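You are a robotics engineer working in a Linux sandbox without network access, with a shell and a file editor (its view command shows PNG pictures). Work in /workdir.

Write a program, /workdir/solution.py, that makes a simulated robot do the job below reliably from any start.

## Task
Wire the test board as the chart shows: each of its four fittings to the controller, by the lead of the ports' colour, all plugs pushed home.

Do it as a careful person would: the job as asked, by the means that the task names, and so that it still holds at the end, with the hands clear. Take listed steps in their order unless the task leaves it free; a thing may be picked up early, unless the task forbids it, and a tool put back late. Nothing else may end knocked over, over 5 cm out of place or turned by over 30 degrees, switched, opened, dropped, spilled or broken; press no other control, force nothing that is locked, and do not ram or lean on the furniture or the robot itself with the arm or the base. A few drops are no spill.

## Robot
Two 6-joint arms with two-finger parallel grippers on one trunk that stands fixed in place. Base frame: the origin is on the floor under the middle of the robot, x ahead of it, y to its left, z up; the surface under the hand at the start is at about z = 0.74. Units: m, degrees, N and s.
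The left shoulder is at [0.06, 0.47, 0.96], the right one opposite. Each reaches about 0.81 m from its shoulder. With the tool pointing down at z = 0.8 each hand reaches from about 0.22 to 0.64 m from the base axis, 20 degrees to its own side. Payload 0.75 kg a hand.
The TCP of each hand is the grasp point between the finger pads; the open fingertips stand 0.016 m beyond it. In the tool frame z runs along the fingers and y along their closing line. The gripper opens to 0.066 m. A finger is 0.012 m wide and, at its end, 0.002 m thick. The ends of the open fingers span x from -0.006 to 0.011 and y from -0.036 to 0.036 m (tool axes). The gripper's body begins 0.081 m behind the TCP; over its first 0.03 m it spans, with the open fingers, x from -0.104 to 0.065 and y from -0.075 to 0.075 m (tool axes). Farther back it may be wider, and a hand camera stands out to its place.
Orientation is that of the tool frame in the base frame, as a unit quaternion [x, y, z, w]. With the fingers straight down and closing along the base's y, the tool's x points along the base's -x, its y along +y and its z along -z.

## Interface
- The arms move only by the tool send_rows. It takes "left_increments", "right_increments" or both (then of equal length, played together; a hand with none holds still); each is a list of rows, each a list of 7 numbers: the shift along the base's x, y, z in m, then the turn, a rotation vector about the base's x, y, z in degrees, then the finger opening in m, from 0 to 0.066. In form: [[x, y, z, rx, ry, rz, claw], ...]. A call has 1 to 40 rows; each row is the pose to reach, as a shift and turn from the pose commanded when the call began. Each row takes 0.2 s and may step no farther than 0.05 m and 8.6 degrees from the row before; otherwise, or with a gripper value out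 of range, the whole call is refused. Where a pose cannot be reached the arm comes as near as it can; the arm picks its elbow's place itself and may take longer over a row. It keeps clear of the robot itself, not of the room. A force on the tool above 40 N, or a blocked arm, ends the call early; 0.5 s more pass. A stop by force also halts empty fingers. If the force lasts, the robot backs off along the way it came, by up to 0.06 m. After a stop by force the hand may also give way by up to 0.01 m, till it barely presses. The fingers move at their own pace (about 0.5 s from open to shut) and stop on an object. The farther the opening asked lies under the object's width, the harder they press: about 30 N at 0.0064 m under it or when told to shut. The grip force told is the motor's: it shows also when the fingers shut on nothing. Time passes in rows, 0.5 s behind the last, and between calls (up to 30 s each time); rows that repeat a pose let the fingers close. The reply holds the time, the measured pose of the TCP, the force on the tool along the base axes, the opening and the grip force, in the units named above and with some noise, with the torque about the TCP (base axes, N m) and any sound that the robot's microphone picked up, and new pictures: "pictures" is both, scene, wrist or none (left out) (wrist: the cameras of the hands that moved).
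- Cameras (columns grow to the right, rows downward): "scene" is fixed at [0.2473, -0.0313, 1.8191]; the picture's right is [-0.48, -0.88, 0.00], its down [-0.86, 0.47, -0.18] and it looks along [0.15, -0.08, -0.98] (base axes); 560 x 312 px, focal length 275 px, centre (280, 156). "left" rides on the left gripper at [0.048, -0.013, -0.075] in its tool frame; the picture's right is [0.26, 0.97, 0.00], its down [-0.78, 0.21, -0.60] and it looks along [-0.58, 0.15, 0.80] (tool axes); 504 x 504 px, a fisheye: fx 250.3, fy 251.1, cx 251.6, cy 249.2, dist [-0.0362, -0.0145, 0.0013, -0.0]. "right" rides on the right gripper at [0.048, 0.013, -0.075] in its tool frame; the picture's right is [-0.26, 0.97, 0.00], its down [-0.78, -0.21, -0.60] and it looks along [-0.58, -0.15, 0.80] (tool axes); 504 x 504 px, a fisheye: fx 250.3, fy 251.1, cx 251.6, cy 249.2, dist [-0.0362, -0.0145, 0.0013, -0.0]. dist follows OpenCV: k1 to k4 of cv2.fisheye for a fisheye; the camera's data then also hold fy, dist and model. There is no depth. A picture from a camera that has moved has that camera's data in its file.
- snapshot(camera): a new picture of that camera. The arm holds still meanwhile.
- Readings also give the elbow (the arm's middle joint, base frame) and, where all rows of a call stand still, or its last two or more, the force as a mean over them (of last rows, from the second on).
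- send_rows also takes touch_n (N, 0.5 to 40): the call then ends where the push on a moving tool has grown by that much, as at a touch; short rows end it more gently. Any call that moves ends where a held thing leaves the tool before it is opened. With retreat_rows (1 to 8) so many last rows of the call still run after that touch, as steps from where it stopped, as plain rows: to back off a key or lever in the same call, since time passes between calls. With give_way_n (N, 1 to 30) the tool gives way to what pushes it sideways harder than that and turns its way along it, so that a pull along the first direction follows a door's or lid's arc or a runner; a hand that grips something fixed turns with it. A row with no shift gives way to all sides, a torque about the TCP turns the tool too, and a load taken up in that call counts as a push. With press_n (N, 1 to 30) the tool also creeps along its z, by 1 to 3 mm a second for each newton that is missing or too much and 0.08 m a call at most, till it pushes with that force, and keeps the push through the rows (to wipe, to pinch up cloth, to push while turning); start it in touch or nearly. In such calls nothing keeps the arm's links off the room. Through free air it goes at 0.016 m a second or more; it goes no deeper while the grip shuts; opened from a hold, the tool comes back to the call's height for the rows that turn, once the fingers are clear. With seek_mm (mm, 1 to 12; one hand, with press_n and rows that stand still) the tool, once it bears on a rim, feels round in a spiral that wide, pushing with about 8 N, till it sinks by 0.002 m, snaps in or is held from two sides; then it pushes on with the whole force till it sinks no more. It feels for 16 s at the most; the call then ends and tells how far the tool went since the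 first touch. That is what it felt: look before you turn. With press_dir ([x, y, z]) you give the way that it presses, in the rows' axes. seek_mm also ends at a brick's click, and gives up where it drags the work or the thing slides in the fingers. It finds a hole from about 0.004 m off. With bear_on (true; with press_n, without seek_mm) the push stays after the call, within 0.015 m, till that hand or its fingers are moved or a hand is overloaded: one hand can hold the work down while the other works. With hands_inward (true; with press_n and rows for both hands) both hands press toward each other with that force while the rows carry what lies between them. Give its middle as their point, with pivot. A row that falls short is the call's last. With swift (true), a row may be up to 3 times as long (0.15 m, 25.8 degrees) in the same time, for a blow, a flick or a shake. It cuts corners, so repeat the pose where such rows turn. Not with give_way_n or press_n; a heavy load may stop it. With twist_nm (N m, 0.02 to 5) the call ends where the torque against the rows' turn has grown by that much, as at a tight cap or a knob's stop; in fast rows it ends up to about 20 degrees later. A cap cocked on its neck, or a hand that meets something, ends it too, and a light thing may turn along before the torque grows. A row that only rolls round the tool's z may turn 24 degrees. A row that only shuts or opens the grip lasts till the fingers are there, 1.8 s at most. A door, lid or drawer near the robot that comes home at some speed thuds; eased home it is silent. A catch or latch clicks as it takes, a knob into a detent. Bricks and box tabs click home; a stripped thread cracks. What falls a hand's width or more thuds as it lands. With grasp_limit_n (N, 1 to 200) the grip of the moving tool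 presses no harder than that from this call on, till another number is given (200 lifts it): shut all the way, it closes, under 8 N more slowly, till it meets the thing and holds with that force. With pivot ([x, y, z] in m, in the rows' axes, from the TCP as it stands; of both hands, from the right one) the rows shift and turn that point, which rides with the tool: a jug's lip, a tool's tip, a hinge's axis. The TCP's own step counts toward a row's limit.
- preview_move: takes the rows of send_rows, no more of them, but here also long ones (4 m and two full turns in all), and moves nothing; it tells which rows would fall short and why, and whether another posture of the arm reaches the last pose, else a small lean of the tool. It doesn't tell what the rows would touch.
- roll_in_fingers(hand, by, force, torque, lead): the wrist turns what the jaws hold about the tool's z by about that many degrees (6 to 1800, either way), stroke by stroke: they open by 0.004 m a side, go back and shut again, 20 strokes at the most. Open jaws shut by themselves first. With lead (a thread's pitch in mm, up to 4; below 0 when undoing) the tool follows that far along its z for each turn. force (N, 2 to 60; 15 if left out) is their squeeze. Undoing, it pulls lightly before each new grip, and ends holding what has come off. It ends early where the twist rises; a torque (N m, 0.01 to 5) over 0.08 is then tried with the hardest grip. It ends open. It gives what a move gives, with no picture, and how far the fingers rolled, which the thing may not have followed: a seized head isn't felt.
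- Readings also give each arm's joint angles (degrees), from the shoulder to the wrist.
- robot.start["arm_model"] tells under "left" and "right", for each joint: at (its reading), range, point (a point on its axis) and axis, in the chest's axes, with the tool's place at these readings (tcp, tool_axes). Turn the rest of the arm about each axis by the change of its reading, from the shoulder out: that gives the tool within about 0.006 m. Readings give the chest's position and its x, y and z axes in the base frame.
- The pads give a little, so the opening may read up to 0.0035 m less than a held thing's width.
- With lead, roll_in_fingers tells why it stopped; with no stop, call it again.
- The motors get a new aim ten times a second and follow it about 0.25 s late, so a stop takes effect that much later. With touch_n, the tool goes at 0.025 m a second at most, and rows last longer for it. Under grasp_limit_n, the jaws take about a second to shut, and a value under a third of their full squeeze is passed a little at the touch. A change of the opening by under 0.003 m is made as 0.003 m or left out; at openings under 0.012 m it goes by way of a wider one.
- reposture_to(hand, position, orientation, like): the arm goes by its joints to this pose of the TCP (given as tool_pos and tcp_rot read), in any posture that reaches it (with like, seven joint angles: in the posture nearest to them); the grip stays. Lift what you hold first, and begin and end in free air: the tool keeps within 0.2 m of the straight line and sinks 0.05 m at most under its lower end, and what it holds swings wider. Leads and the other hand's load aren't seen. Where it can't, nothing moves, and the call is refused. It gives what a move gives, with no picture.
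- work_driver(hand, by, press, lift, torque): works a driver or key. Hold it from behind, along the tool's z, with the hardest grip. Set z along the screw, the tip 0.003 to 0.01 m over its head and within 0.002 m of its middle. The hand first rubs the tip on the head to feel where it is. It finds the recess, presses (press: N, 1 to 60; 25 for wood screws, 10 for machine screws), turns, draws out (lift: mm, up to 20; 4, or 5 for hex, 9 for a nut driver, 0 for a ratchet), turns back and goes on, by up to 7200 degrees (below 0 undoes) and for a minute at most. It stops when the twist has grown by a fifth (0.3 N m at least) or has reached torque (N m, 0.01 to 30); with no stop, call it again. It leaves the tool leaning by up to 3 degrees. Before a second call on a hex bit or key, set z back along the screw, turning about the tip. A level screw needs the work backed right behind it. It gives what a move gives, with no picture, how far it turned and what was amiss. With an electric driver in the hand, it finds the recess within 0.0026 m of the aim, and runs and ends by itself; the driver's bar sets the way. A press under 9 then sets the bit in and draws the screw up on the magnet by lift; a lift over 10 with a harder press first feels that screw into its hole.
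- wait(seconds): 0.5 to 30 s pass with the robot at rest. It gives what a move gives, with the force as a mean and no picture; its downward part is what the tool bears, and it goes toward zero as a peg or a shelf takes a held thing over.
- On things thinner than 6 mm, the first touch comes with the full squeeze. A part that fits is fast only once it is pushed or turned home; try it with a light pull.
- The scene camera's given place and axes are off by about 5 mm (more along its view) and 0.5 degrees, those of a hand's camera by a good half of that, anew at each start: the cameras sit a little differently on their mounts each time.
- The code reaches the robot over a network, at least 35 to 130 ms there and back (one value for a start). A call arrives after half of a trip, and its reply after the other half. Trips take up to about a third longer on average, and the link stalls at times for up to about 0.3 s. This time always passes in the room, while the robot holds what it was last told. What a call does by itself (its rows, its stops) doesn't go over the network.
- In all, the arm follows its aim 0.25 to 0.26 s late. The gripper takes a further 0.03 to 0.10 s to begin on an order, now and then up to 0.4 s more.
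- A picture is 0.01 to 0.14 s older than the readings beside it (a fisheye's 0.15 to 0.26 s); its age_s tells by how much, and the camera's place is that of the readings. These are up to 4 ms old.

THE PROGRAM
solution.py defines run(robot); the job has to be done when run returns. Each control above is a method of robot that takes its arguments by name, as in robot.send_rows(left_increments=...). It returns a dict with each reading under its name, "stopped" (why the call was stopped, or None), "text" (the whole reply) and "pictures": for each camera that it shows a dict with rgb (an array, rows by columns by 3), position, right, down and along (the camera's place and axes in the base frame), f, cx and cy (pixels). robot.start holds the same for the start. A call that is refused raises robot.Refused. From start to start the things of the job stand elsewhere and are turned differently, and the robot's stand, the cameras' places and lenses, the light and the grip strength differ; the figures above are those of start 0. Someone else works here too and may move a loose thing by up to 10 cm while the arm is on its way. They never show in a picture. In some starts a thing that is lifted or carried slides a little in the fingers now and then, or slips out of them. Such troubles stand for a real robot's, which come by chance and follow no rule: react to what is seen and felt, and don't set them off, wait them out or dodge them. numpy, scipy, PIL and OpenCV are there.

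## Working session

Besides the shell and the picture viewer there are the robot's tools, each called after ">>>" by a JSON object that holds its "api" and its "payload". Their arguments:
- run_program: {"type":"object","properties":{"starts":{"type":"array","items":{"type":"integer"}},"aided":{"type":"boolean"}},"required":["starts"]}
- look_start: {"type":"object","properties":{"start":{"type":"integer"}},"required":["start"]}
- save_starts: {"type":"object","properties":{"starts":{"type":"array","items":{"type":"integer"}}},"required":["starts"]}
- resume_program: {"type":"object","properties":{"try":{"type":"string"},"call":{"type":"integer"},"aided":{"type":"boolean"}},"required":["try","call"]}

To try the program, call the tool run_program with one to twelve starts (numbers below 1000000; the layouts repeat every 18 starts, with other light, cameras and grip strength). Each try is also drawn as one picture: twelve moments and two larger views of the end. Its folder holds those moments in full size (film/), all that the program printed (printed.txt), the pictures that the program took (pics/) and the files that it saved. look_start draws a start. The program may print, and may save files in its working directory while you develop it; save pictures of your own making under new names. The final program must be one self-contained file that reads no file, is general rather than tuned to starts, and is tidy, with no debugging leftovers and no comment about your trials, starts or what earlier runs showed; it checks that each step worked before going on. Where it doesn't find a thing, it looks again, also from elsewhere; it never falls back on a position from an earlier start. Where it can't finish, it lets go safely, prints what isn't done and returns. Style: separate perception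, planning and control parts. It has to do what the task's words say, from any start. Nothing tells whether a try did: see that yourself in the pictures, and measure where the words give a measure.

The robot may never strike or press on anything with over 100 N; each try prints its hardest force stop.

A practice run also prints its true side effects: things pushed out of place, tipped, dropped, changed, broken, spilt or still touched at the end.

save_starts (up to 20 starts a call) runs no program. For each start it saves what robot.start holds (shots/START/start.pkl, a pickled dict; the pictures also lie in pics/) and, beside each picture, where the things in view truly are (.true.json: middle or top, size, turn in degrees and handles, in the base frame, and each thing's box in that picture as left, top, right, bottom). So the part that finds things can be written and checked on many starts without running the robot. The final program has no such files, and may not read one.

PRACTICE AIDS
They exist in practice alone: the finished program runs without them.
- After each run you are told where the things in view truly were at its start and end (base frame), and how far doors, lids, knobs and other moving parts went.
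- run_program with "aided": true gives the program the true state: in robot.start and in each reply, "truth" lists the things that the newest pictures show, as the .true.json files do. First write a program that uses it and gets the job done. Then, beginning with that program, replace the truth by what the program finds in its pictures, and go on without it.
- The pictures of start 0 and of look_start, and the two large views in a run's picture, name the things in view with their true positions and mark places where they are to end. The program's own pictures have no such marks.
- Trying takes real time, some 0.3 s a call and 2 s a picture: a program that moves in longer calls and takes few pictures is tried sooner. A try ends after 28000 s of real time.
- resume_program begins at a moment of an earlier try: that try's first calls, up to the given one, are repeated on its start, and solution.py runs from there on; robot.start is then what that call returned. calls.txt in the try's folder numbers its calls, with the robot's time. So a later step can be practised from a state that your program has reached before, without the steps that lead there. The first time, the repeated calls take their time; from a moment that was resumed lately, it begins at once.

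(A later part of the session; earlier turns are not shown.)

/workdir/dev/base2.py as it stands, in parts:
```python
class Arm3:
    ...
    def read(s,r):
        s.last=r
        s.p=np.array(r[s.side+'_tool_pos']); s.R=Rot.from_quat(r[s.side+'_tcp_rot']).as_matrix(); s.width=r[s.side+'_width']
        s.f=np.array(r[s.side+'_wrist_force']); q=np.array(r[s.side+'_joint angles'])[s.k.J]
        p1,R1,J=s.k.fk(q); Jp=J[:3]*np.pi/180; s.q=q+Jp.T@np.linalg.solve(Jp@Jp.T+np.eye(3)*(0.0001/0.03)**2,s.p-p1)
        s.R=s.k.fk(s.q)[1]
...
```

>>> {"api": "run_program", "payload": {"starts": [332,500,501,502,503,505,507,509,511,512], "aided": true}}

```text
start 332: the program ran to its end; ended at 673 s after 466 calls; force stops 0; side effects: none; picture: runs/049_start332/film.png
truly, at the start (base frame, m): red lead middle [0.292, -0.03, 0.744]; red plug middle [0.366, 0.063, 0.747], turned -55.0 degrees; red plug middle [0.402, 0.014, 0.747], turned -54.0 degrees; yellow lead middle [0.342, 0.233, 0.743]; yellow plug middle [0.413, 0.329, 0.747], turned -51.0 degrees; yellow plug middle [0.45, 0.282, 0.747], turned -51.0 degrees; blue lead middle [0.296, -0.182, 0.743]; blue plug middle [0.412, -0.208, 0.747], turned -88.0 degrees; blue plug middle [0.41, -0.148, 0.747], turned -88.0 degrees; green lead middle [0.275, -0.058, 0.746]; green plug middle [0.381, -0.105, 0.747], turned -98.0 degrees; green plug middle [0.395, -0.049, 0.747], turned -95.0 degrees; wiring chart middle [0.74, -0.113, 0.873], turned -92.0 degrees
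truly, at the end (base frame, m): red lead middle [0.396, 0.171, 0.769]; red plug middle [0.479, 0.035, 0.779], turned -91.0 degrees; red plug middle [0.479, 0.31, 0.779], turned -90.0 degrees; yellow lead middle [0.374, 0.163, 0.759]; yellow plug middle [0.479, 0.2, 0.779], turned -90.0 degrees; yellow plug middle [0.479, 0.085, 0.779], turned -90.0 degrees; blue lead middle [0.368, -0.121, 0.759]; blue plug middle [0.479, -0.18, 0.779], turned -91.0 degrees; blue plug middle [0.479, -0.065, 0.779], turned -90.0 degrees; green lead middle [0.392, -0.152, 0.766]; green plug middle [0.479, -0.29, 0.779], turned -90.0 degrees; green plug middle [0.479, -0.015, 0.779], turned -90.0 degrees; brown box lid flap middle [0.375, 0.583, 0.741], turned to 0.0 degrees (shut 90.0, open 0.0); brown box right lid wing middle [0.264, 0.681, 0.741], turned to 0.0 degrees (shut 90.0, open 0.0); brown box lid middle [0.375, 0.684, 0.741], turned to 0.0 degrees (shut 90.0, open 0.0); brown box left lid wing middle [0.486, 0.681, 0.741], turned to 0.0 degrees (shut 90.0, open 0.0)
truly, parts that move: brown box lid flap turns from 90 (shut) to 0 (open) degrees: 0 at the start, 0 to 0 on the way, 0 at the end; brown box lid turns from 90 (shut) to 0 (open) degrees: 0 at the start, 0 to 0 on the way, 0 at the end; brown box right lid wing turns from 90 (shut) to 0 (open) degrees: 0 at the start, 0 to 0 on the way, 0 at the end; brown box left lid wing turns from 90 (shut) to 0 (open) degrees: 0 at the start, 0 to 0 on the way, 0 at the end

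start 500: the program ran to its end; ended at 569 s after 390 calls; force stops 0; side effects: none; picture: runs/049_start500/film.png
truly, at the start (base frame, m): red lead middle [0.317, 0.062, 0.743]; red plug middle [0.436, 0.054, 0.747], turned -109.0 degrees; red plug middle [0.417, -0.003, 0.747], turned -109.0 degrees; yellow lead middle [0.331, 0.159, 0.743]; yellow plug middle [0.446, 0.189, 0.747], turned -90.0 degrees; yellow plug middle [0.446, 0.129, 0.747], turned -90.0 degrees; blue lead middle [0.345, -0.238, 0.743]; blue plug middle [0.463, -0.249, 0.747], turned -81.0 degrees; blue plug middle [0.453, -0.19, 0.747], turned -81.0 degrees; green lead middle [0.344, -0.138, 0.743]; green plug middle [0.461, -0.154, 0.747], turned -83.0 degrees; green plug middle [0.454, -0.094, 0.747], turned -83.0 degrees
truly, at the end (base frame, m): red lead middle [0.391, 0.173, 0.766]; red plug middle [0.479, 0.31, 0.778], turned -90.0 degrees; red plug middle [0.479, 0.035, 0.779], turned -90.0 degrees; yellow lead middle [0.368, 0.143, 0.759]; yellow plug middle [0.479, 0.2, 0.779], turned -90.0 degrees; yellow plug middle [0.479, 0.085, 0.779], turned -90.0 degrees; blue lead middle [0.368, -0.123, 0.76]; blue plug middle [0.479, -0.18, 0.779], turned -90.0 degrees; blue plug middle [0.479, -0.065, 0.779], turned -90.0 degrees; green lead middle [0.392, -0.151, 0.765]; green plug middle [0.479, -0.29, 0.779], turned -91.0 degrees; green plug middle [0.479, -0.015, 0.779], turned -90.0 degrees; brown box lid flap middle [0.375, 0.583, 0.741], turned to 0.0 degrees (shut 90.0, open 0.0); brown box right lid wing middle [0.264, 0.681, 0.741], turned to 0.0 degrees (shut 90.0, open 0.0); brown box lid middle [0.375, 0.684, 0.741], turned to 0.0 degrees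 (shut 90.0, open 0.0); brown box left lid wing middle [0.486, 0.681, 0.741], turned to 0.0 degrees (shut 90.0, open 0.0)
truly, parts that move: brown box lid flap turns from 90 (shut) to 0 (open) degrees: 0 at the start, 0 to 0 on the way, 0 at the end; brown box lid turns from 90 (shut) to 0 (open) degrees: 0 at the start, 0 to 0 on the way, 0 at the end; brown box right lid wing turns from 90 (shut) to 0 (open) degrees: 0 at the start, 0 to 0 on the way, 0 at the end; brown box left lid wing turns from 90 (shut) to 0 (open) degrees: 0 at the start, 0 to 0 on the way, 0 at the end

start 501: the program ran to its end; ended at 607 s after 406 calls; force stops 0; side effects: none; picture: runs/049_start501/film.png
truly, at the start (base frame, m): red lead middle [0.372, 0.054, 0.743]; red plug middle [0.456, 0.138, 0.747], turned -65.0 degrees; red plug middle [0.485, 0.084, 0.747], turned -55.0 degrees; yellow lead middle [0.261, 0.185, 0.743]; yellow plug middle [0.356, 0.256, 0.747], turned -68.0 degrees; yellow plug middle [0.379, 0.201, 0.747], turned -68.0 degrees; blue lead middle [0.347, -0.057, 0.744]; blue plug middle [0.424, -0.149, 0.747], turned -123.0 degrees; blue plug middle [0.458, -0.098, 0.747], turned -125.0 degrees; green lead middle [0.294, 0.032, 0.745]; green plug middle [0.409, -0.02, 0.747], turned -99.0 degrees; green plug middle [0.404, 0.06, 0.747], turned -102.0 degrees
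truly, at the end (base frame, m): red lead middle [0.441, 0.222, 0.765]; red plug middle [0.529, 0.36, 0.779], turned -90.0 degrees; red plug middle [0.529, 0.085, 0.779], turned -90.0 degrees; yellow lead middle [0.418, 0.194, 0.759]; yellow plug middle [0.529, 0.25, 0.779], turned -90.0 degrees; yellow plug middle [0.529, 0.135, 0.779], turned -90.0 degrees; blue lead middle [0.418, -0.072, 0.759]; blue plug middle [0.529, -0.13, 0.779], turned -90.0 degrees; blue plug middle [0.529, -0.015, 0.779], turned -90.0 degrees; green lead middle [0.442, -0.101, 0.767]; green plug middle [0.529, -0.24, 0.78], turned -90.0 degrees; green plug middle [0.529, 0.035, 0.779], turned -90.0 degrees; brown box lid flap middle [0.425, 0.633, 0.741], turned to 0.0 degrees (shut 90.0, open 0.0); brown box right lid wing middle [0.314, 0.731, 0.741], turned to 0.0 degrees (shut 90.0, open 0.0); brown box lid middle [0.425, 0.734, 0.741], turned to 0.0 degrees (shut 90.0, open 0.0)
truly, parts that move: brown box lid flap turns from 90 (shut) to 0 (open) degrees: 0 at the start, 0 to 0 on the way, 0 at the end; brown box right lid wing turns from 90 (shut) to 0 (open) degrees: 0 at the start, 0 to 0 on the way, 0 at the end; brown box lid turns from 90 (shut) to 0 (open) degrees: 0 at the start, 0 to 0 on the way, 0 at the end; brown box left lid wing turns from 90 (shut) to 0 (open) degrees: 0 at the start, 0 to 0 on the way, 0 at the end

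start 502: the program ran to its end; ended at 609 s after 420 calls; force stops 0; side effects: none; picture: runs/049_start502/film.png
truly, at the start (base frame, m): red lead middle [0.336, 0.248, 0.744]; red plug middle [0.451, 0.228, 0.747], turned -112.0 degrees; red plug middle [0.43, 0.172, 0.747], turned -116.0 degrees; yellow lead middle [0.315, 0.338, 0.744]; yellow plug middle [0.4, 0.423, 0.747], turned -58.0 degrees; yellow plug middle [0.428, 0.371, 0.747], turned -62.0 degrees; blue lead middle [0.329, -0.098, 0.743]; blue plug middle [0.409, -0.186, 0.747], turned -123.0 degrees; blue plug middle [0.442, -0.136, 0.747], turned -123.0 degrees; green lead middle [0.33, 0.036, 0.743]; green plug middle [0.448, 0.031, 0.747], turned -78.0 degrees; green plug middle [0.436, 0.09, 0.747], turned -78.0 degrees; wiring chart middle [0.722, 0.183, 0.873], turned -87.0 degrees
truly, at the end (base frame, m): red lead middle [0.391, 0.273, 0.764]; red plug middle [0.479, 0.41, 0.778], turned -90.0 degrees; red plug middle [0.479, 0.135, 0.779], turned -90.0 degrees; yellow lead middle [0.368, 0.243, 0.757]; yellow plug middle [0.479, 0.3, 0.778], turned -90.0 degrees; yellow plug middle [0.479, 0.185, 0.778], turned -90.0 degrees; blue lead middle [0.368, -0.023, 0.76]; blue plug middle [0.479, -0.08, 0.779], turned -90.0 degrees; blue plug middle [0.479, 0.035, 0.779], turned -90.0 degrees; green lead middle [0.392, -0.052, 0.766]; green plug middle [0.479, -0.19, 0.78], turned -90.0 degrees; green plug middle [0.479, 0.085, 0.778], turned -90.0 degrees; brown box lid flap middle [0.375, 0.683, 0.741], turned to 0.0 degrees (shut 90.0, open 0.0); brown box right lid wing middle [0.264, 0.781, 0.741], turned to 0.0 degrees (shut 90.0, open 0.0); brown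 box lid middle [0.375, 0.784, 0.741], turned to 0.0 degrees (shut 90.0, open 0.0)
truly, parts that move: brown box lid flap turns from 90 (shut) to 0 (open) degrees: 0 at the start, 0 to 0 on the way, 0 at the end; brown box right lid wing turns from 90 (shut) to 0 (open) degrees: 0 at the start, 0 to 0 on the way, 0 at the end; brown box lid turns from 90 (shut) to 0 (open) degrees: 0 at the start, 0 to 0 on the way, 0 at the end; brown box left lid wing turns from 90 (shut) to 0 (open) degrees: 0 at the start, 0 to 0 on the way, 0 at the end

start 503: the program ran to its end; ended at 518 s after 370 calls; force stops 0; side effects: none; picture: runs/049_start503/film.png
truly, at the start (base frame, m): red lead middle [0.344, 0.115, 0.743]; red plug middle [0.46, 0.139, 0.747], turned -93.0 degrees; red plug middle [0.457, 0.079, 0.747], turned -93.0 degrees; yellow lead middle [0.362, 0.28, 0.743]; yellow plug middle [0.481, 0.275, 0.747], turned -107.0 degrees; yellow plug middle [0.464, 0.218, 0.747], turned -107.0 degrees; blue lead middle [0.324, -0.141, 0.743]; blue plug middle [0.412, -0.221, 0.747], turned -118.0 degrees; blue plug middle [0.44, -0.168, 0.747], turned -118.0 degrees; green lead middle [0.373, -0.007, 0.743]; green plug middle [0.479, -0.06, 0.747], turned -102.0 degrees; green plug middle [0.492, -0.001, 0.747], turned -102.0 degrees; brown box lid flap middle [0.425, 0.633, 0.741], turned to 0.0 degrees (shut 90.0, open 0.0)
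truly, at the end (base frame, m): red lead middle [0.441, 0.223, 0.767]; red plug middle [0.529, 0.36, 0.779], turned -90.0 degrees; red plug middle [0.529, 0.085, 0.779], turned -90.0 degrees; yellow lead middle [0.418, 0.192, 0.759]; yellow plug middle [0.529, 0.25, 0.779], turned -90.0 degrees; yellow plug middle [0.529, 0.135, 0.78], turned -90.0 degrees; blue lead middle [0.418, -0.073, 0.759]; blue plug middle [0.529, -0.13, 0.779], turned -90.0 degrees; blue plug middle [0.529, -0.015, 0.779], turned -90.0 degrees; green lead middle [0.442, -0.102, 0.764]; green plug middle [0.529, -0.24, 0.779], turned -90.0 degrees; green plug middle [0.529, 0.035, 0.778], turned -89.0 degrees; brown box lid flap middle [0.425, 0.633, 0.741], turned to 0.0 degrees (shut 90.0, open 0.0); brown box right lid wing middle [0.314, 0.731, 0.741], turned to 0.0 degrees (shut 90.0, open 0.0); brown box lid middle [0.425, 0.734, 0.741], turned to 0.0 degrees (shut 90.0, open 0.0)
truly, parts that move: brown box lid flap turns from 90 (shut) to 0 (open) degrees: 0 at the start, 0 to 0 on the way, 0 at the end; brown box right lid wing turns from 90 (shut) to 0 (open) degrees: 0 at the start, 0 to 0 on the way, 0 at the end; brown box lid turns from 90 (shut) to 0 (open) degrees: 0 at the start, 0 to 0 on the way, 0 at the end; brown box left lid wing turns from 90 (shut) to 0 (open) degrees: 0 at the start, 0 to 0 on the way, 0 at the end

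start 505: the program ran to its end; ended at 548 s after 393 calls; force stops 0; side effects: none; picture: runs/049_start505/film.png
truly, at the start (base frame, m): red lead middle [0.36, 0.094, 0.743]; red plug middle [0.472, 0.132, 0.747], turned -86.0 degrees; red plug middle [0.476, 0.072, 0.747], turned -86.0 degrees; yellow lead middle [0.352, 0.202, 0.743]; yellow plug middle [0.442, 0.279, 0.747], turned -64.0 degrees; yellow plug middle [0.468, 0.225, 0.747], turned -64.0 degrees; blue lead middle [0.387, -0.114, 0.743]; blue plug middle [0.496, -0.16, 0.747], turned -98.0 degrees; blue plug middle [0.505, -0.101, 0.747], turned -98.0 degrees; green lead middle [0.297, -0.018, 0.743]; green plug middle [0.416, -0.019, 0.747], turned -76.0 degrees; green plug middle [0.402, 0.039, 0.747], turned -76.0 degrees
truly, at the end (base frame, m): red lead middle [0.441, 0.222, 0.766]; red plug middle [0.529, 0.36, 0.779], turned -90.0 degrees; red plug middle [0.529, 0.085, 0.778], turned -90.0 degrees; yellow lead middle [0.418, 0.191, 0.758]; yellow plug middle [0.529, 0.25, 0.778], turned -90.0 degrees; yellow plug middle [0.529, 0.135, 0.779], turned -90.0 degrees; blue lead middle [0.418, -0.073, 0.76]; blue plug middle [0.529, -0.13, 0.779], turned -90.0 degrees; blue plug middle [0.529, -0.015, 0.779], turned -90.0 degrees; green lead middle [0.442, -0.102, 0.765]; green plug middle [0.529, -0.24, 0.779], turned -90.0 degrees; green plug middle [0.529, 0.035, 0.779], turned -90.0 degrees; brown box lid flap middle [0.425, 0.633, 0.741], turned to 0.0 degrees (shut 90.0, open 0.0); brown box right lid wing middle [0.314, 0.731, 0.741], turned to 0.0 degrees (shut 90.0, open 0.0); brown box lid middle [0.425, 0.734, 0.741], turned to 0.0 degrees (shut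 90.0, open 0.0)
truly, parts that move: brown box lid flap turns from 90 (shut) to 0 (open) degrees: 0 at the start, 0 to 0 on the way, 0 at the end; brown box right lid wing turns from 90 (shut) to 0 (open) degrees: 0 at the start, 0 to 0 on the way, 0 at the end; brown box lid turns from 90 (shut) to 0 (open) degrees: 0 at the start, 0 to 0 on the way, 0 at the end; brown box left lid wing turns from 90 (shut) to 0 (open) degrees: 0 at the start, 0 to 0 on the way, 0 at the end

start 507: the program ran to its end; ended at 598 s after 431 calls; force stops 1, the hardest at 40 N; side effects: none; picture: runs/049_start507/film.png
truly, at the start (base frame, m): red lead middle [0.324, 0.167, 0.743]; red plug middle [0.442, 0.167, 0.747], turned -105.0 degrees; red plug middle [0.427, 0.109, 0.747], turned -105.0 degrees; yellow lead middle [0.323, 0.35, 0.743]; yellow plug middle [0.442, 0.358, 0.747], turned -101.0 degrees; yellow plug middle [0.43, 0.299, 0.747], turned -101.0 degrees; blue lead middle [0.302, -0.155, 0.743]; blue plug middle [0.41, -0.205, 0.747], turned -100.0 degrees; blue plug middle [0.421, -0.146, 0.747], turned -100.0 degrees; green lead middle [0.34, -0.064, 0.743]; green plug middle [0.457, -0.048, 0.747], turned -68.0 degrees; green plug middle [0.434, 0.007, 0.747], turned -68.0 degrees; brown box lid flap middle [0.375, 0.683, 0.741], turned to 0.0 degrees (shut 90.0, open 0.0)
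truly, at the end (base frame, m): red lead middle [0.392, 0.273, 0.764]; red plug middle [0.479, 0.41, 0.779], turned -90.0 degrees; red plug middle [0.479, 0.135, 0.779], turned -90.0 degrees; yellow lead middle [0.369, 0.245, 0.756]; yellow plug middle [0.479, 0.3, 0.779], turned -90.0 degrees; yellow plug middle [0.479, 0.185, 0.778], turned -90.0 degrees; blue lead middle [0.368, -0.021, 0.759]; blue plug middle [0.479, -0.08, 0.779], turned -90.0 degrees; blue plug middle [0.479, 0.035, 0.779], turned -90.0 degrees; green lead middle [0.392, -0.051, 0.764]; green plug middle [0.479, -0.19, 0.779], turned -91.0 degrees; green plug middle [0.479, 0.085, 0.779], turned -90.0 degrees; brown box lid flap middle [0.375, 0.683, 0.741], turned to 0.0 degrees (shut 90.0, open 0.0); brown box right lid wing middle [0.264, 0.781, 0.741], turned to 0.0 degrees (shut 90.0, open 0.0); brown box lid middle [0.375, 0.784, 0.741], turned to 0.0 degrees (shut 90.0, open 0.0)
truly, parts that move: brown box lid flap turns from 90 (shut) to 0 (open) degrees: 0 at the start, 0 to 0 on the way, 0 at the end; brown box right lid wing turns from 90 (shut) to 0 (open) degrees: 0 at the start, 0 to 0 on the way, 0 at the end; brown box lid turns from 90 (shut) to 0 (open) degrees: 0 at the start, 0 to 0 on the way, 0 at the end; brown box left lid wing turns from 90 (shut) to 0 (open) degrees: 0 at the start, 0 to 0 on the way, 0 at the end

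start 509: the program ran to its end; ended at 522 s after 355 calls; force stops 0; side effects: none; picture: runs/049_start509/film.png
truly, at the start (base frame, m): red lead middle [0.321, -0.08, 0.743]; red plug middle [0.433, -0.04, 0.747], turned -85.0 degrees; red plug middle [0.438, -0.1, 0.747], turned -85.0 degrees; yellow lead middle [0.337, 0.141, 0.743]; yellow plug middle [0.452, 0.111, 0.747], turned -119.0 degrees; yellow plug middle [0.423, 0.059, 0.747], turned -119.0 degrees; blue lead middle [0.332, -0.313, 0.743]; blue plug middle [0.439, -0.364, 0.747], turned -101.0 degrees; blue plug middle [0.45, -0.305, 0.747], turned -101.0 degrees; green lead middle [0.322, -0.228, 0.743]; green plug middle [0.44, -0.236, 0.747], turned -79.0 degrees; green plug middle [0.429, -0.178, 0.747], turned -79.0 degrees; wiring chart middle [0.729, -0.142, 0.873], turned -92.0 degrees
truly, at the end (base frame, m): red lead middle [0.391, 0.073, 0.766]; red plug middle [0.479, 0.21, 0.779], turned -90.0 degrees; red plug middle [0.479, -0.065, 0.779], turned -90.0 degrees; yellow lead middle [0.368, 0.045, 0.758]; yellow plug middle [0.479, 0.1, 0.778], turned -90.0 degrees; yellow plug middle [0.479, -0.015, 0.779], turned -90.0 degrees; blue lead middle [0.368, -0.224, 0.76]; blue plug middle [0.479, -0.28, 0.779], turned -90.0 degrees; blue plug middle [0.479, -0.165, 0.779], turned -90.0 degrees; green lead middle [0.392, -0.251, 0.766]; green plug middle [0.479, -0.39, 0.78], turned -90.0 degrees; green plug middle [0.479, -0.115, 0.779], turned -90.0 degrees; brown box lid flap middle [0.375, 0.483, 0.741], turned to 0.0 degrees (shut 90.0, open 0.0); brown box right lid wing middle [0.264, 0.581, 0.741], turned to 0.0 degrees (shut 90.0, open 0.0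); brown box lid middle [0.375, 0.585, 0.741], turned to 0.0 degrees (shut 90.0, open 0.0); brown box left lid wing middle [0.486, 0.581, 0.741], turned to 0.0 degrees (shut 90.0, open 0.0)
truly, parts that move: brown box lid flap turns from 90 (shut) to 0 (open) degrees: 0 at the start, 0 to 0 on the way, 0 at the end; brown box lid turns from 90 (shut) to 0 (open) degrees: 0 at the start, 0 to 0 on the way, 0 at the end; brown box right lid wing turns from 90 (shut) to 0 (open) degrees: 0 at the start, 0 to 0 on the way, 0 at the end; brown box left lid wing turns from 90 (shut) to 0 (open) degrees: 0 at the start, 0 to 0 on the way, 0 at the end

start 511: the program ran to its end; ended at 473 s after 343 calls; force stops 0; side effects: none; picture: runs/049_start511/film.png
truly, at the start (base frame, m): red lead middle [0.289, 0.185, 0.743]; red plug middle [0.406, 0.204, 0.747], turned -95.0 degrees; red plug middle [0.401, 0.144, 0.747], turned -95.0 degrees; yellow lead middle [0.32, 0.422, 0.743]; yellow plug middle [0.438, 0.41, 0.747], turned -111.0 degrees; yellow plug middle [0.417, 0.354, 0.747], turned -111.0 degrees; blue lead middle [0.302, -0.129, 0.743]; blue plug middle [0.399, -0.198, 0.747], turned -111.0 degrees; blue plug middle [0.421, -0.142, 0.747], turned -111.0 degrees; green lead middle [0.302, 0.028, 0.743]; green plug middle [0.409, -0.023, 0.747], turned -101.0 degrees; green plug middle [0.421, 0.036, 0.747], turned -101.0 degrees
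truly, at the end (base frame, m): red lead middle [0.391, 0.273, 0.763]; red plug middle [0.479, 0.41, 0.779], turned -90.0 degrees; red plug middle [0.479, 0.135, 0.778], turned -91.0 degrees; yellow lead middle [0.368, 0.244, 0.758]; yellow plug middle [0.479, 0.3, 0.778], turned -90.0 degrees; yellow plug middle [0.479, 0.185, 0.779], turned -90.0 degrees; blue lead middle [0.368, -0.022, 0.76]; blue plug middle [0.479, -0.08, 0.779], turned -90.0 degrees; blue plug middle [0.479, 0.035, 0.778], turned -90.0 degrees; green lead middle [0.392, -0.051, 0.765]; green plug middle [0.479, -0.19, 0.779], turned -91.0 degrees; green plug middle [0.479, 0.085, 0.779], turned -90.0 degrees; brown box lid flap middle [0.375, 0.683, 0.741], turned to 0.0 degrees (shut 90.0, open 0.0); brown box lid middle [0.375, 0.784, 0.741], turned to 0.0 degrees (shut 90.0, open 0.0)
truly, parts that move: brown box lid flap turns from 90 (shut) to 0 (open) degrees: 0 at the start, 0 to 0 on the way, 0 at the end; brown box lid turns from 90 (shut) to 0 (open) degrees: 0 at the start, 0 to 0 on the way, 0 at the end; brown box left lid wing turns from 90 (shut) to 0 (open) degrees: 0 at the start, 0 to 0 on the way, 0 at the end

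start 512: the program ran to its end; ended at 681 s after 457 calls; force stops 0; side effects: none; picture: runs/049_start512/film.png
truly, at the start (base frame, m): red lead middle [0.292, -0.03, 0.744]; red plug middle [0.366, 0.063, 0.747], turned -55.0 degrees; red plug middle [0.402, 0.014, 0.747], turned -54.0 degrees; yellow lead middle [0.342, 0.233, 0.743]; yellow plug middle [0.413, 0.329, 0.747], turned -51.0 degrees; yellow plug middle [0.45, 0.282, 0.747], turned -51.0 degrees; blue lead middle [0.296, -0.182, 0.743]; blue plug middle [0.412, -0.208, 0.747], turned -88.0 degrees; blue plug middle [0.41, -0.148, 0.747], turned -88.0 degrees; green lead middle [0.275, -0.058, 0.746]; green plug middle [0.381, -0.105, 0.747], turned -98.0 degrees; green plug middle [0.395, -0.049, 0.747], turned -95.0 degrees
truly, at the end (base frame, m): red lead middle [0.391, 0.172, 0.766]; red plug middle [0.479, 0.31, 0.779], turned -90.0 degrees; red plug middle [0.479, 0.035, 0.779], turned -90.0 degrees; yellow lead middle [0.368, 0.142, 0.759]; yellow plug middle [0.479, 0.2, 0.779], turned -90.0 degrees; yellow plug middle [0.479, 0.085, 0.779], turned -90.0 degrees; blue lead middle [0.368, -0.122, 0.758]; blue plug middle [0.479, -0.18, 0.779], turned -90.0 degrees; blue plug middle [0.479, -0.065, 0.779], turned -90.0 degrees; green lead middle [0.393, -0.15, 0.765]; green plug middle [0.479, -0.29, 0.779], turned -91.0 degrees; green plug middle [0.479, -0.015, 0.779], turned -90.0 degrees; brown box lid flap middle [0.375, 0.583, 0.741], turned to 0.0 degrees (shut 90.0, open 0.0); brown box lid middle [0.375, 0.684, 0.741], turned to 0.0 degrees (shut 90.0, open 0.0); brown box left lid wing middle [0.486, 0.681, 0.741], turned to 0.0 degrees (shut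 90.0, open 0.0)
truly, parts that move: brown box lid flap turns from 90 (shut) to 0 (open) degrees: 0 at the start, 0 to 0 on the way, 0 at the end; brown box lid turns from 90 (shut) to 0 (open) degrees: 0 at the start, 0 to 0 on the way, 0 at the end; brown box right lid wing turns from 90 (shut) to 0 (open) degrees: 0 at the start, 0 to 0 on the way, 0 at the end; brown box left lid wing turns from 90 (shut) to 0 (open) degrees: 0 at the start, 0 to 0 on the way, 0 at the end; brown box back wall turns from 90 (shut) to 0 (open) degrees: -0 at the start, -0 to -0 on the way, -0 at the end; brown box right back ear turns from 90 (shut) to 0 (open) degrees: 0 at the start, 0 to 0 on the way, 0 at the end
```

```bash
cd /workdir && python3 release.py; for r in runs/049_start*; do echo $r $(grep -c PLAN $r/notes.txt) moves, pushes: $(grep " push " $r/notes.txt | sed -E 's/.*\] (snap)? +([0-9]+) (None|stopped).*/\1\2\3/; s/None//; s/snap/s/' | tr '\n' ' '); grep -E "SETBACK|AGAIN|HEARD|END|DRAW" $r/notes.txt | cut -c1-110; cat $r/printed.txt; done
```

```text
1829 lines False
runs/049_start332 13 moves, pushes: s15 s12 s12 s15 s9 s12 s15 s12
393 DRAW green 6.1 0.5 0.04 10 
465 END 8  
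runs/049_start500 11 moves, pushes: s15 s15 s9 s15 s15 s15 s12 s12
389 END 8  
runs/049_start501 10 moves, pushes: s12 s15 s12 s12 s12 s12 s12 s12
216 DRAW green 4.5 2.3 0.0821 10 
405 END 8  
runs/049_start502 11 moves, pushes: s12 s15 s12 s15 s12 s15 s15 s15
187 DRAW yellow 4.8 1.4 0.058 0 
419 END 8  
runs/049_start503 10 moves, pushes: s12 s15 s12 s15 s12 s12 s12 s15
369 END 8  
runs/049_start505 11 moves, pushes: s12 s15 s15 s15 s15 s12 s15 s15
392 END 8  
runs/049_start507 13 moves, pushes: s15 s12 s15 s15 s12 s15 s15 s15
325 DRAW red 10.1 6.4 0.064 20 
430 END 8  
runs/049_start509 9 moves, pushes: s12 s15 s12 s12 s15 s15 s12 s15
304 DRAW red 3.5 4.1 0.0818 0 
354 END 8  
runs/049_start511 9 moves, pushes: s15 s12 s12 s15 s15 s12 s12 s12
342 END 8  
runs/049_start512 13 moves, pushes: s12 s15 s15 s15 s15 s18 s12 s12
456 END 8  
```

```bash
cd /workdir && python3 - <<'EOF'
import pickle
LOG,C=pickle.load(open('runs/049_start507/log.pkl','rb'))
for n,c in enumerate(C):
    if c[2].get('stopped'): print(n+1,c[0],c[2]['stopped'][:120]); N=n+1
print(''.join(l[:150]+'\n' for l in open('runs/049_start507/notes.txt').read().split('\n') if l and N-8<=int(l.split()[0])<=N+5))
EOF
md5sum solution.py; cp solution.py tmp/release_050.py; diff tmp/release_044.py solution.py; grep -n -i -E "note\(|print\(|open\(|pickle|truth|trial|start [0-9]" solution.py
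```

```text
156 send_rows stopped in row 1 (left hand): the force on the tool passed its limit at 40 N (the readings are from after the stop); the
149 pick 0.9851 true [0.402, 0.186, 0.747] yaw -53.0 tilt 90 est-true [12.7 -6.7  0.4]
150 held [ 1.3 -0.2 13. ] [1.7 1.2 0.1] 0.0129 
152 inhand 1.0 [0.2 1.2 0.9] [ 0.  -0.8 -0. ] true [0.394, 0.188, 0.813] yaw -53.0 tilt 91 est-true [12.2 -6.6  0.2]
152 LAY [0.423 0.228 0.747] -1.2873 
160 HINT left red 0 
160 map 
160 PLAN yellow [0.447 0.292 0.747] -12 to [0.507 0.176 0.779] left 20 7 0 1.9 0 False 

03e22a63f41d8664e14337e0aa532a04  solution.py
344d343
< NOSE_UP = 1.4  # degrees by which shading makes a held plug look raised at its nose
390c389,397
< def fit_plug(views, colour, pose_of, start, spread, reaches):
---
> def gripped_outline(closing, eye, plug):
>     """The outline of a plug between fingers that close along a line, but for the side that the nearer one hides."""
>     points, outward = body_outline(eye, plug)
>     nearer = closing * np.sign((eye - plug.p) @ closing)
>     seen = (outward @ nearer < 0.5) | ((points - plug.p) @ plug.R[:, 0] < -0.003)
>     return points[seen], outward[seen]
> 
> 
> def fit_plug(views, colour, pose_of, start, spread, reaches, outline=body_outline):
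394c401
<         outlines = [body_outline(view.pose.p, pose_of(x)) for view in views]
---
>         outlines = [outline(view.pose.p, pose_of(x)) for view in views]
490c497
< def track_plug(views, colour, expected, spread):
---
> def track_plug(views, colour, expected, spread, outline=body_outline):
492c499
<     x, share = fit_plug(views, colour, lambda x: nudged(expected, x), np.zeros(6), spread, (8, 5, 3, 2, 2))
---
>     x, share = fit_plug(views, colour, lambda x: nudged(expected, x), np.zeros(6), spread, (8, 5, 3, 2, 2), outline)
504,505c511,512
< def track_held(view, colour, expected):
<     """Fits a plug between the shut fingers, where it may have slid or pivoted."""
---
> def track_held(view, colour, expected, closing):
>     """Fits a plug between fingers that are shut along a line, where it may have slid or pivoted."""
509,514c516,518
<     expected = expected.shifted(shifts[np.argmax(inside - outside - 10 * np.linalg.norm(shifts, axis=1))])
<     plug, _ = track_plug([view], colour, expected, [0.003, 0.0015, 0.003, 0.05, 8, 0.05])
<     pivot = turn_of(expected.R.T @ plug.R)[1] + NOSE_UP
<     if abs(pivot) > 3.5:
<         expected = Pose(plug.p, expected.R @ turn([0, pivot, 0]))
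<     return track_plug([view], colour, expected, [0.0015, 0.0015, 0.0015, 0.05, 0.05, 0.05])
---
>     rough = expected.shifted(shifts[np.argmax(inside - outside - 10 * np.linalg.norm(shifts, axis=1))])
>     outline = functools.partial(gripped_outline, closing)
>     return track_plug([view], colour, rough, [0.003, 0.0015, 0.003, 0.05, 8, 0.05], outline)
651c655
<         self.side, self.joints = None, None  # the arm that put the plug in, and its joints then
---
>         self.side, self.joints = None, None  # the arm that last pushed the plug, and its joints then
1323c1327
< AIMS = [(0, 0), (0, 0.002), (0, -0.002)]  # where to try a hole, beside and above its seen middle
---
> AIMS = (0.0005, 0.0025, -0.0015)  # how far above its seen middle a hole is tried
1327c1331
< MOST_SURVEYS, MOST_SEARCHES, MOST_STEPS = 3, 3, 50
---
> MOST_SURVEYS, MOST_SEARCHES, MOST_PRESSES, MOST_STEPS = 3, 3, 10, 50
1343c1347
<         self.surveys = self.vain_searches = 0
---
>         self.surveys = self.vain_searches = self.presses = 0
1604c1608
<         plug, share = track_held(view, colour, arm.tool @ held @ rolled)
---
>         plug, share = track_held(view, colour, arm.tool @ held @ rolled, arm.tool.R[:, 1])
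1653,1655c1657,1660
<                 hole = Port(colour, (centre if share > 0.4 else port.centre) + frame(board.heading) @ [0, *aim])
<                 if self.push_home(arm, hole, held, roll):
<                     port.plugged, port.side, port.joints = True, arm.side, arm.joints
---
>                 hole = Port(colour, (centre if share > 0.4 else port.centre) + aim * UP)
>                 port.plugged = self.push_home(arm, hole, held, roll)
>                 port.side, port.joints = arm.side, arm.joints
>                 if port.plugged:
1675,1677c1680,1682
<         try:
<             if arm.width > CORD_WIDTHS[0] and arm.tool.p[2] > PORT_Z - 0.01:
<                 tool = arm.tool.shifted(-max(0, 0.07 - self.board.gap(arm.tool.p)) * self.board.axis)
---
>         if arm.width > CORD_WIDTHS[0] and arm.tool.p[2] > PORT_Z - 0.01:
>             tool = arm.tool.shifted(-max(0, 0.07 - self.board.gap(arm.tool.p)) * self.board.axis)
>             with contextlib.suppress(Setback):
1680,1682c1685,1686
<         finally:
<             self.hints.append((colour, arm.tool.p))
<             arm.fingers(OPENING)
---
>         self.hints.append((colour, arm.tool.p))
>         arm.fingers(OPENING)
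1703c1707,1710
<         """Makes a move and checks a plug that it puts in. If it goes wrong, that is noted and the hand lets go."""
---
>         """Makes a move and checks a plug that it puts in.
> 
>         If the move goes wrong, that is noted and the hand lets go; a plug that has stuck in its port is pushed home.
>         """
1704a1712
>         port.joints = None
1711a1720,1723
>             if port.joints is not None:
>                 port.plugged, port.standout = True, 0.0
>                 if self.standout(port) is not None:
>                     self.press_again(port, 0.0)
1718c1730,1731
<         """Takes a plug that has worked loose in its port as it was held before, and pushes it home again."""
---
>         """Takes a plug that is loose in its port, so far behind where it was last pushed, and pushes it home."""
>         self.presses += 1
1727c1740
<             for force in range(3, 22, 3):
---
>             for force in range(3, 25, 3):
1733a1747
>         port.standout = min(self.standout(port) or 0.0, port.standout + 0.001, 0.001)
1748d1761
<                     port.standout = min(self.standout(port) or 0.0, port.standout + 0.001)
1794c1807
<             if done or self.vain_searches > MOST_SEARCHES or self.surveys > MOST_SURVEYS:
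---
>             if done or self.vain_searches > MOST_SEARCHES or self.surveys > MOST_SURVEYS or self.presses > MOST_PRESSES:
1820:                print(f"Not done: the {colour} lead is plugged in at {count} of its 2 ends.")
1822:            print("Not done: all plugs are in, but not all could be confirmed to be home.")
1824:            print(f"The last setback: {trouble}.")
```

```bash
cd /workdir && md5sum solution.py tmp/release_050.py && wc -l solution.py && grep -n "open(\|pickle\|notes.txt\|truth" solution.py | head
```

```text
03e22a63f41d8664e14337e0aa532a04  solution.py
03e22a63f41d8664e14337e0aa532a04  tmp/release_050.py
1828 solution.py
```

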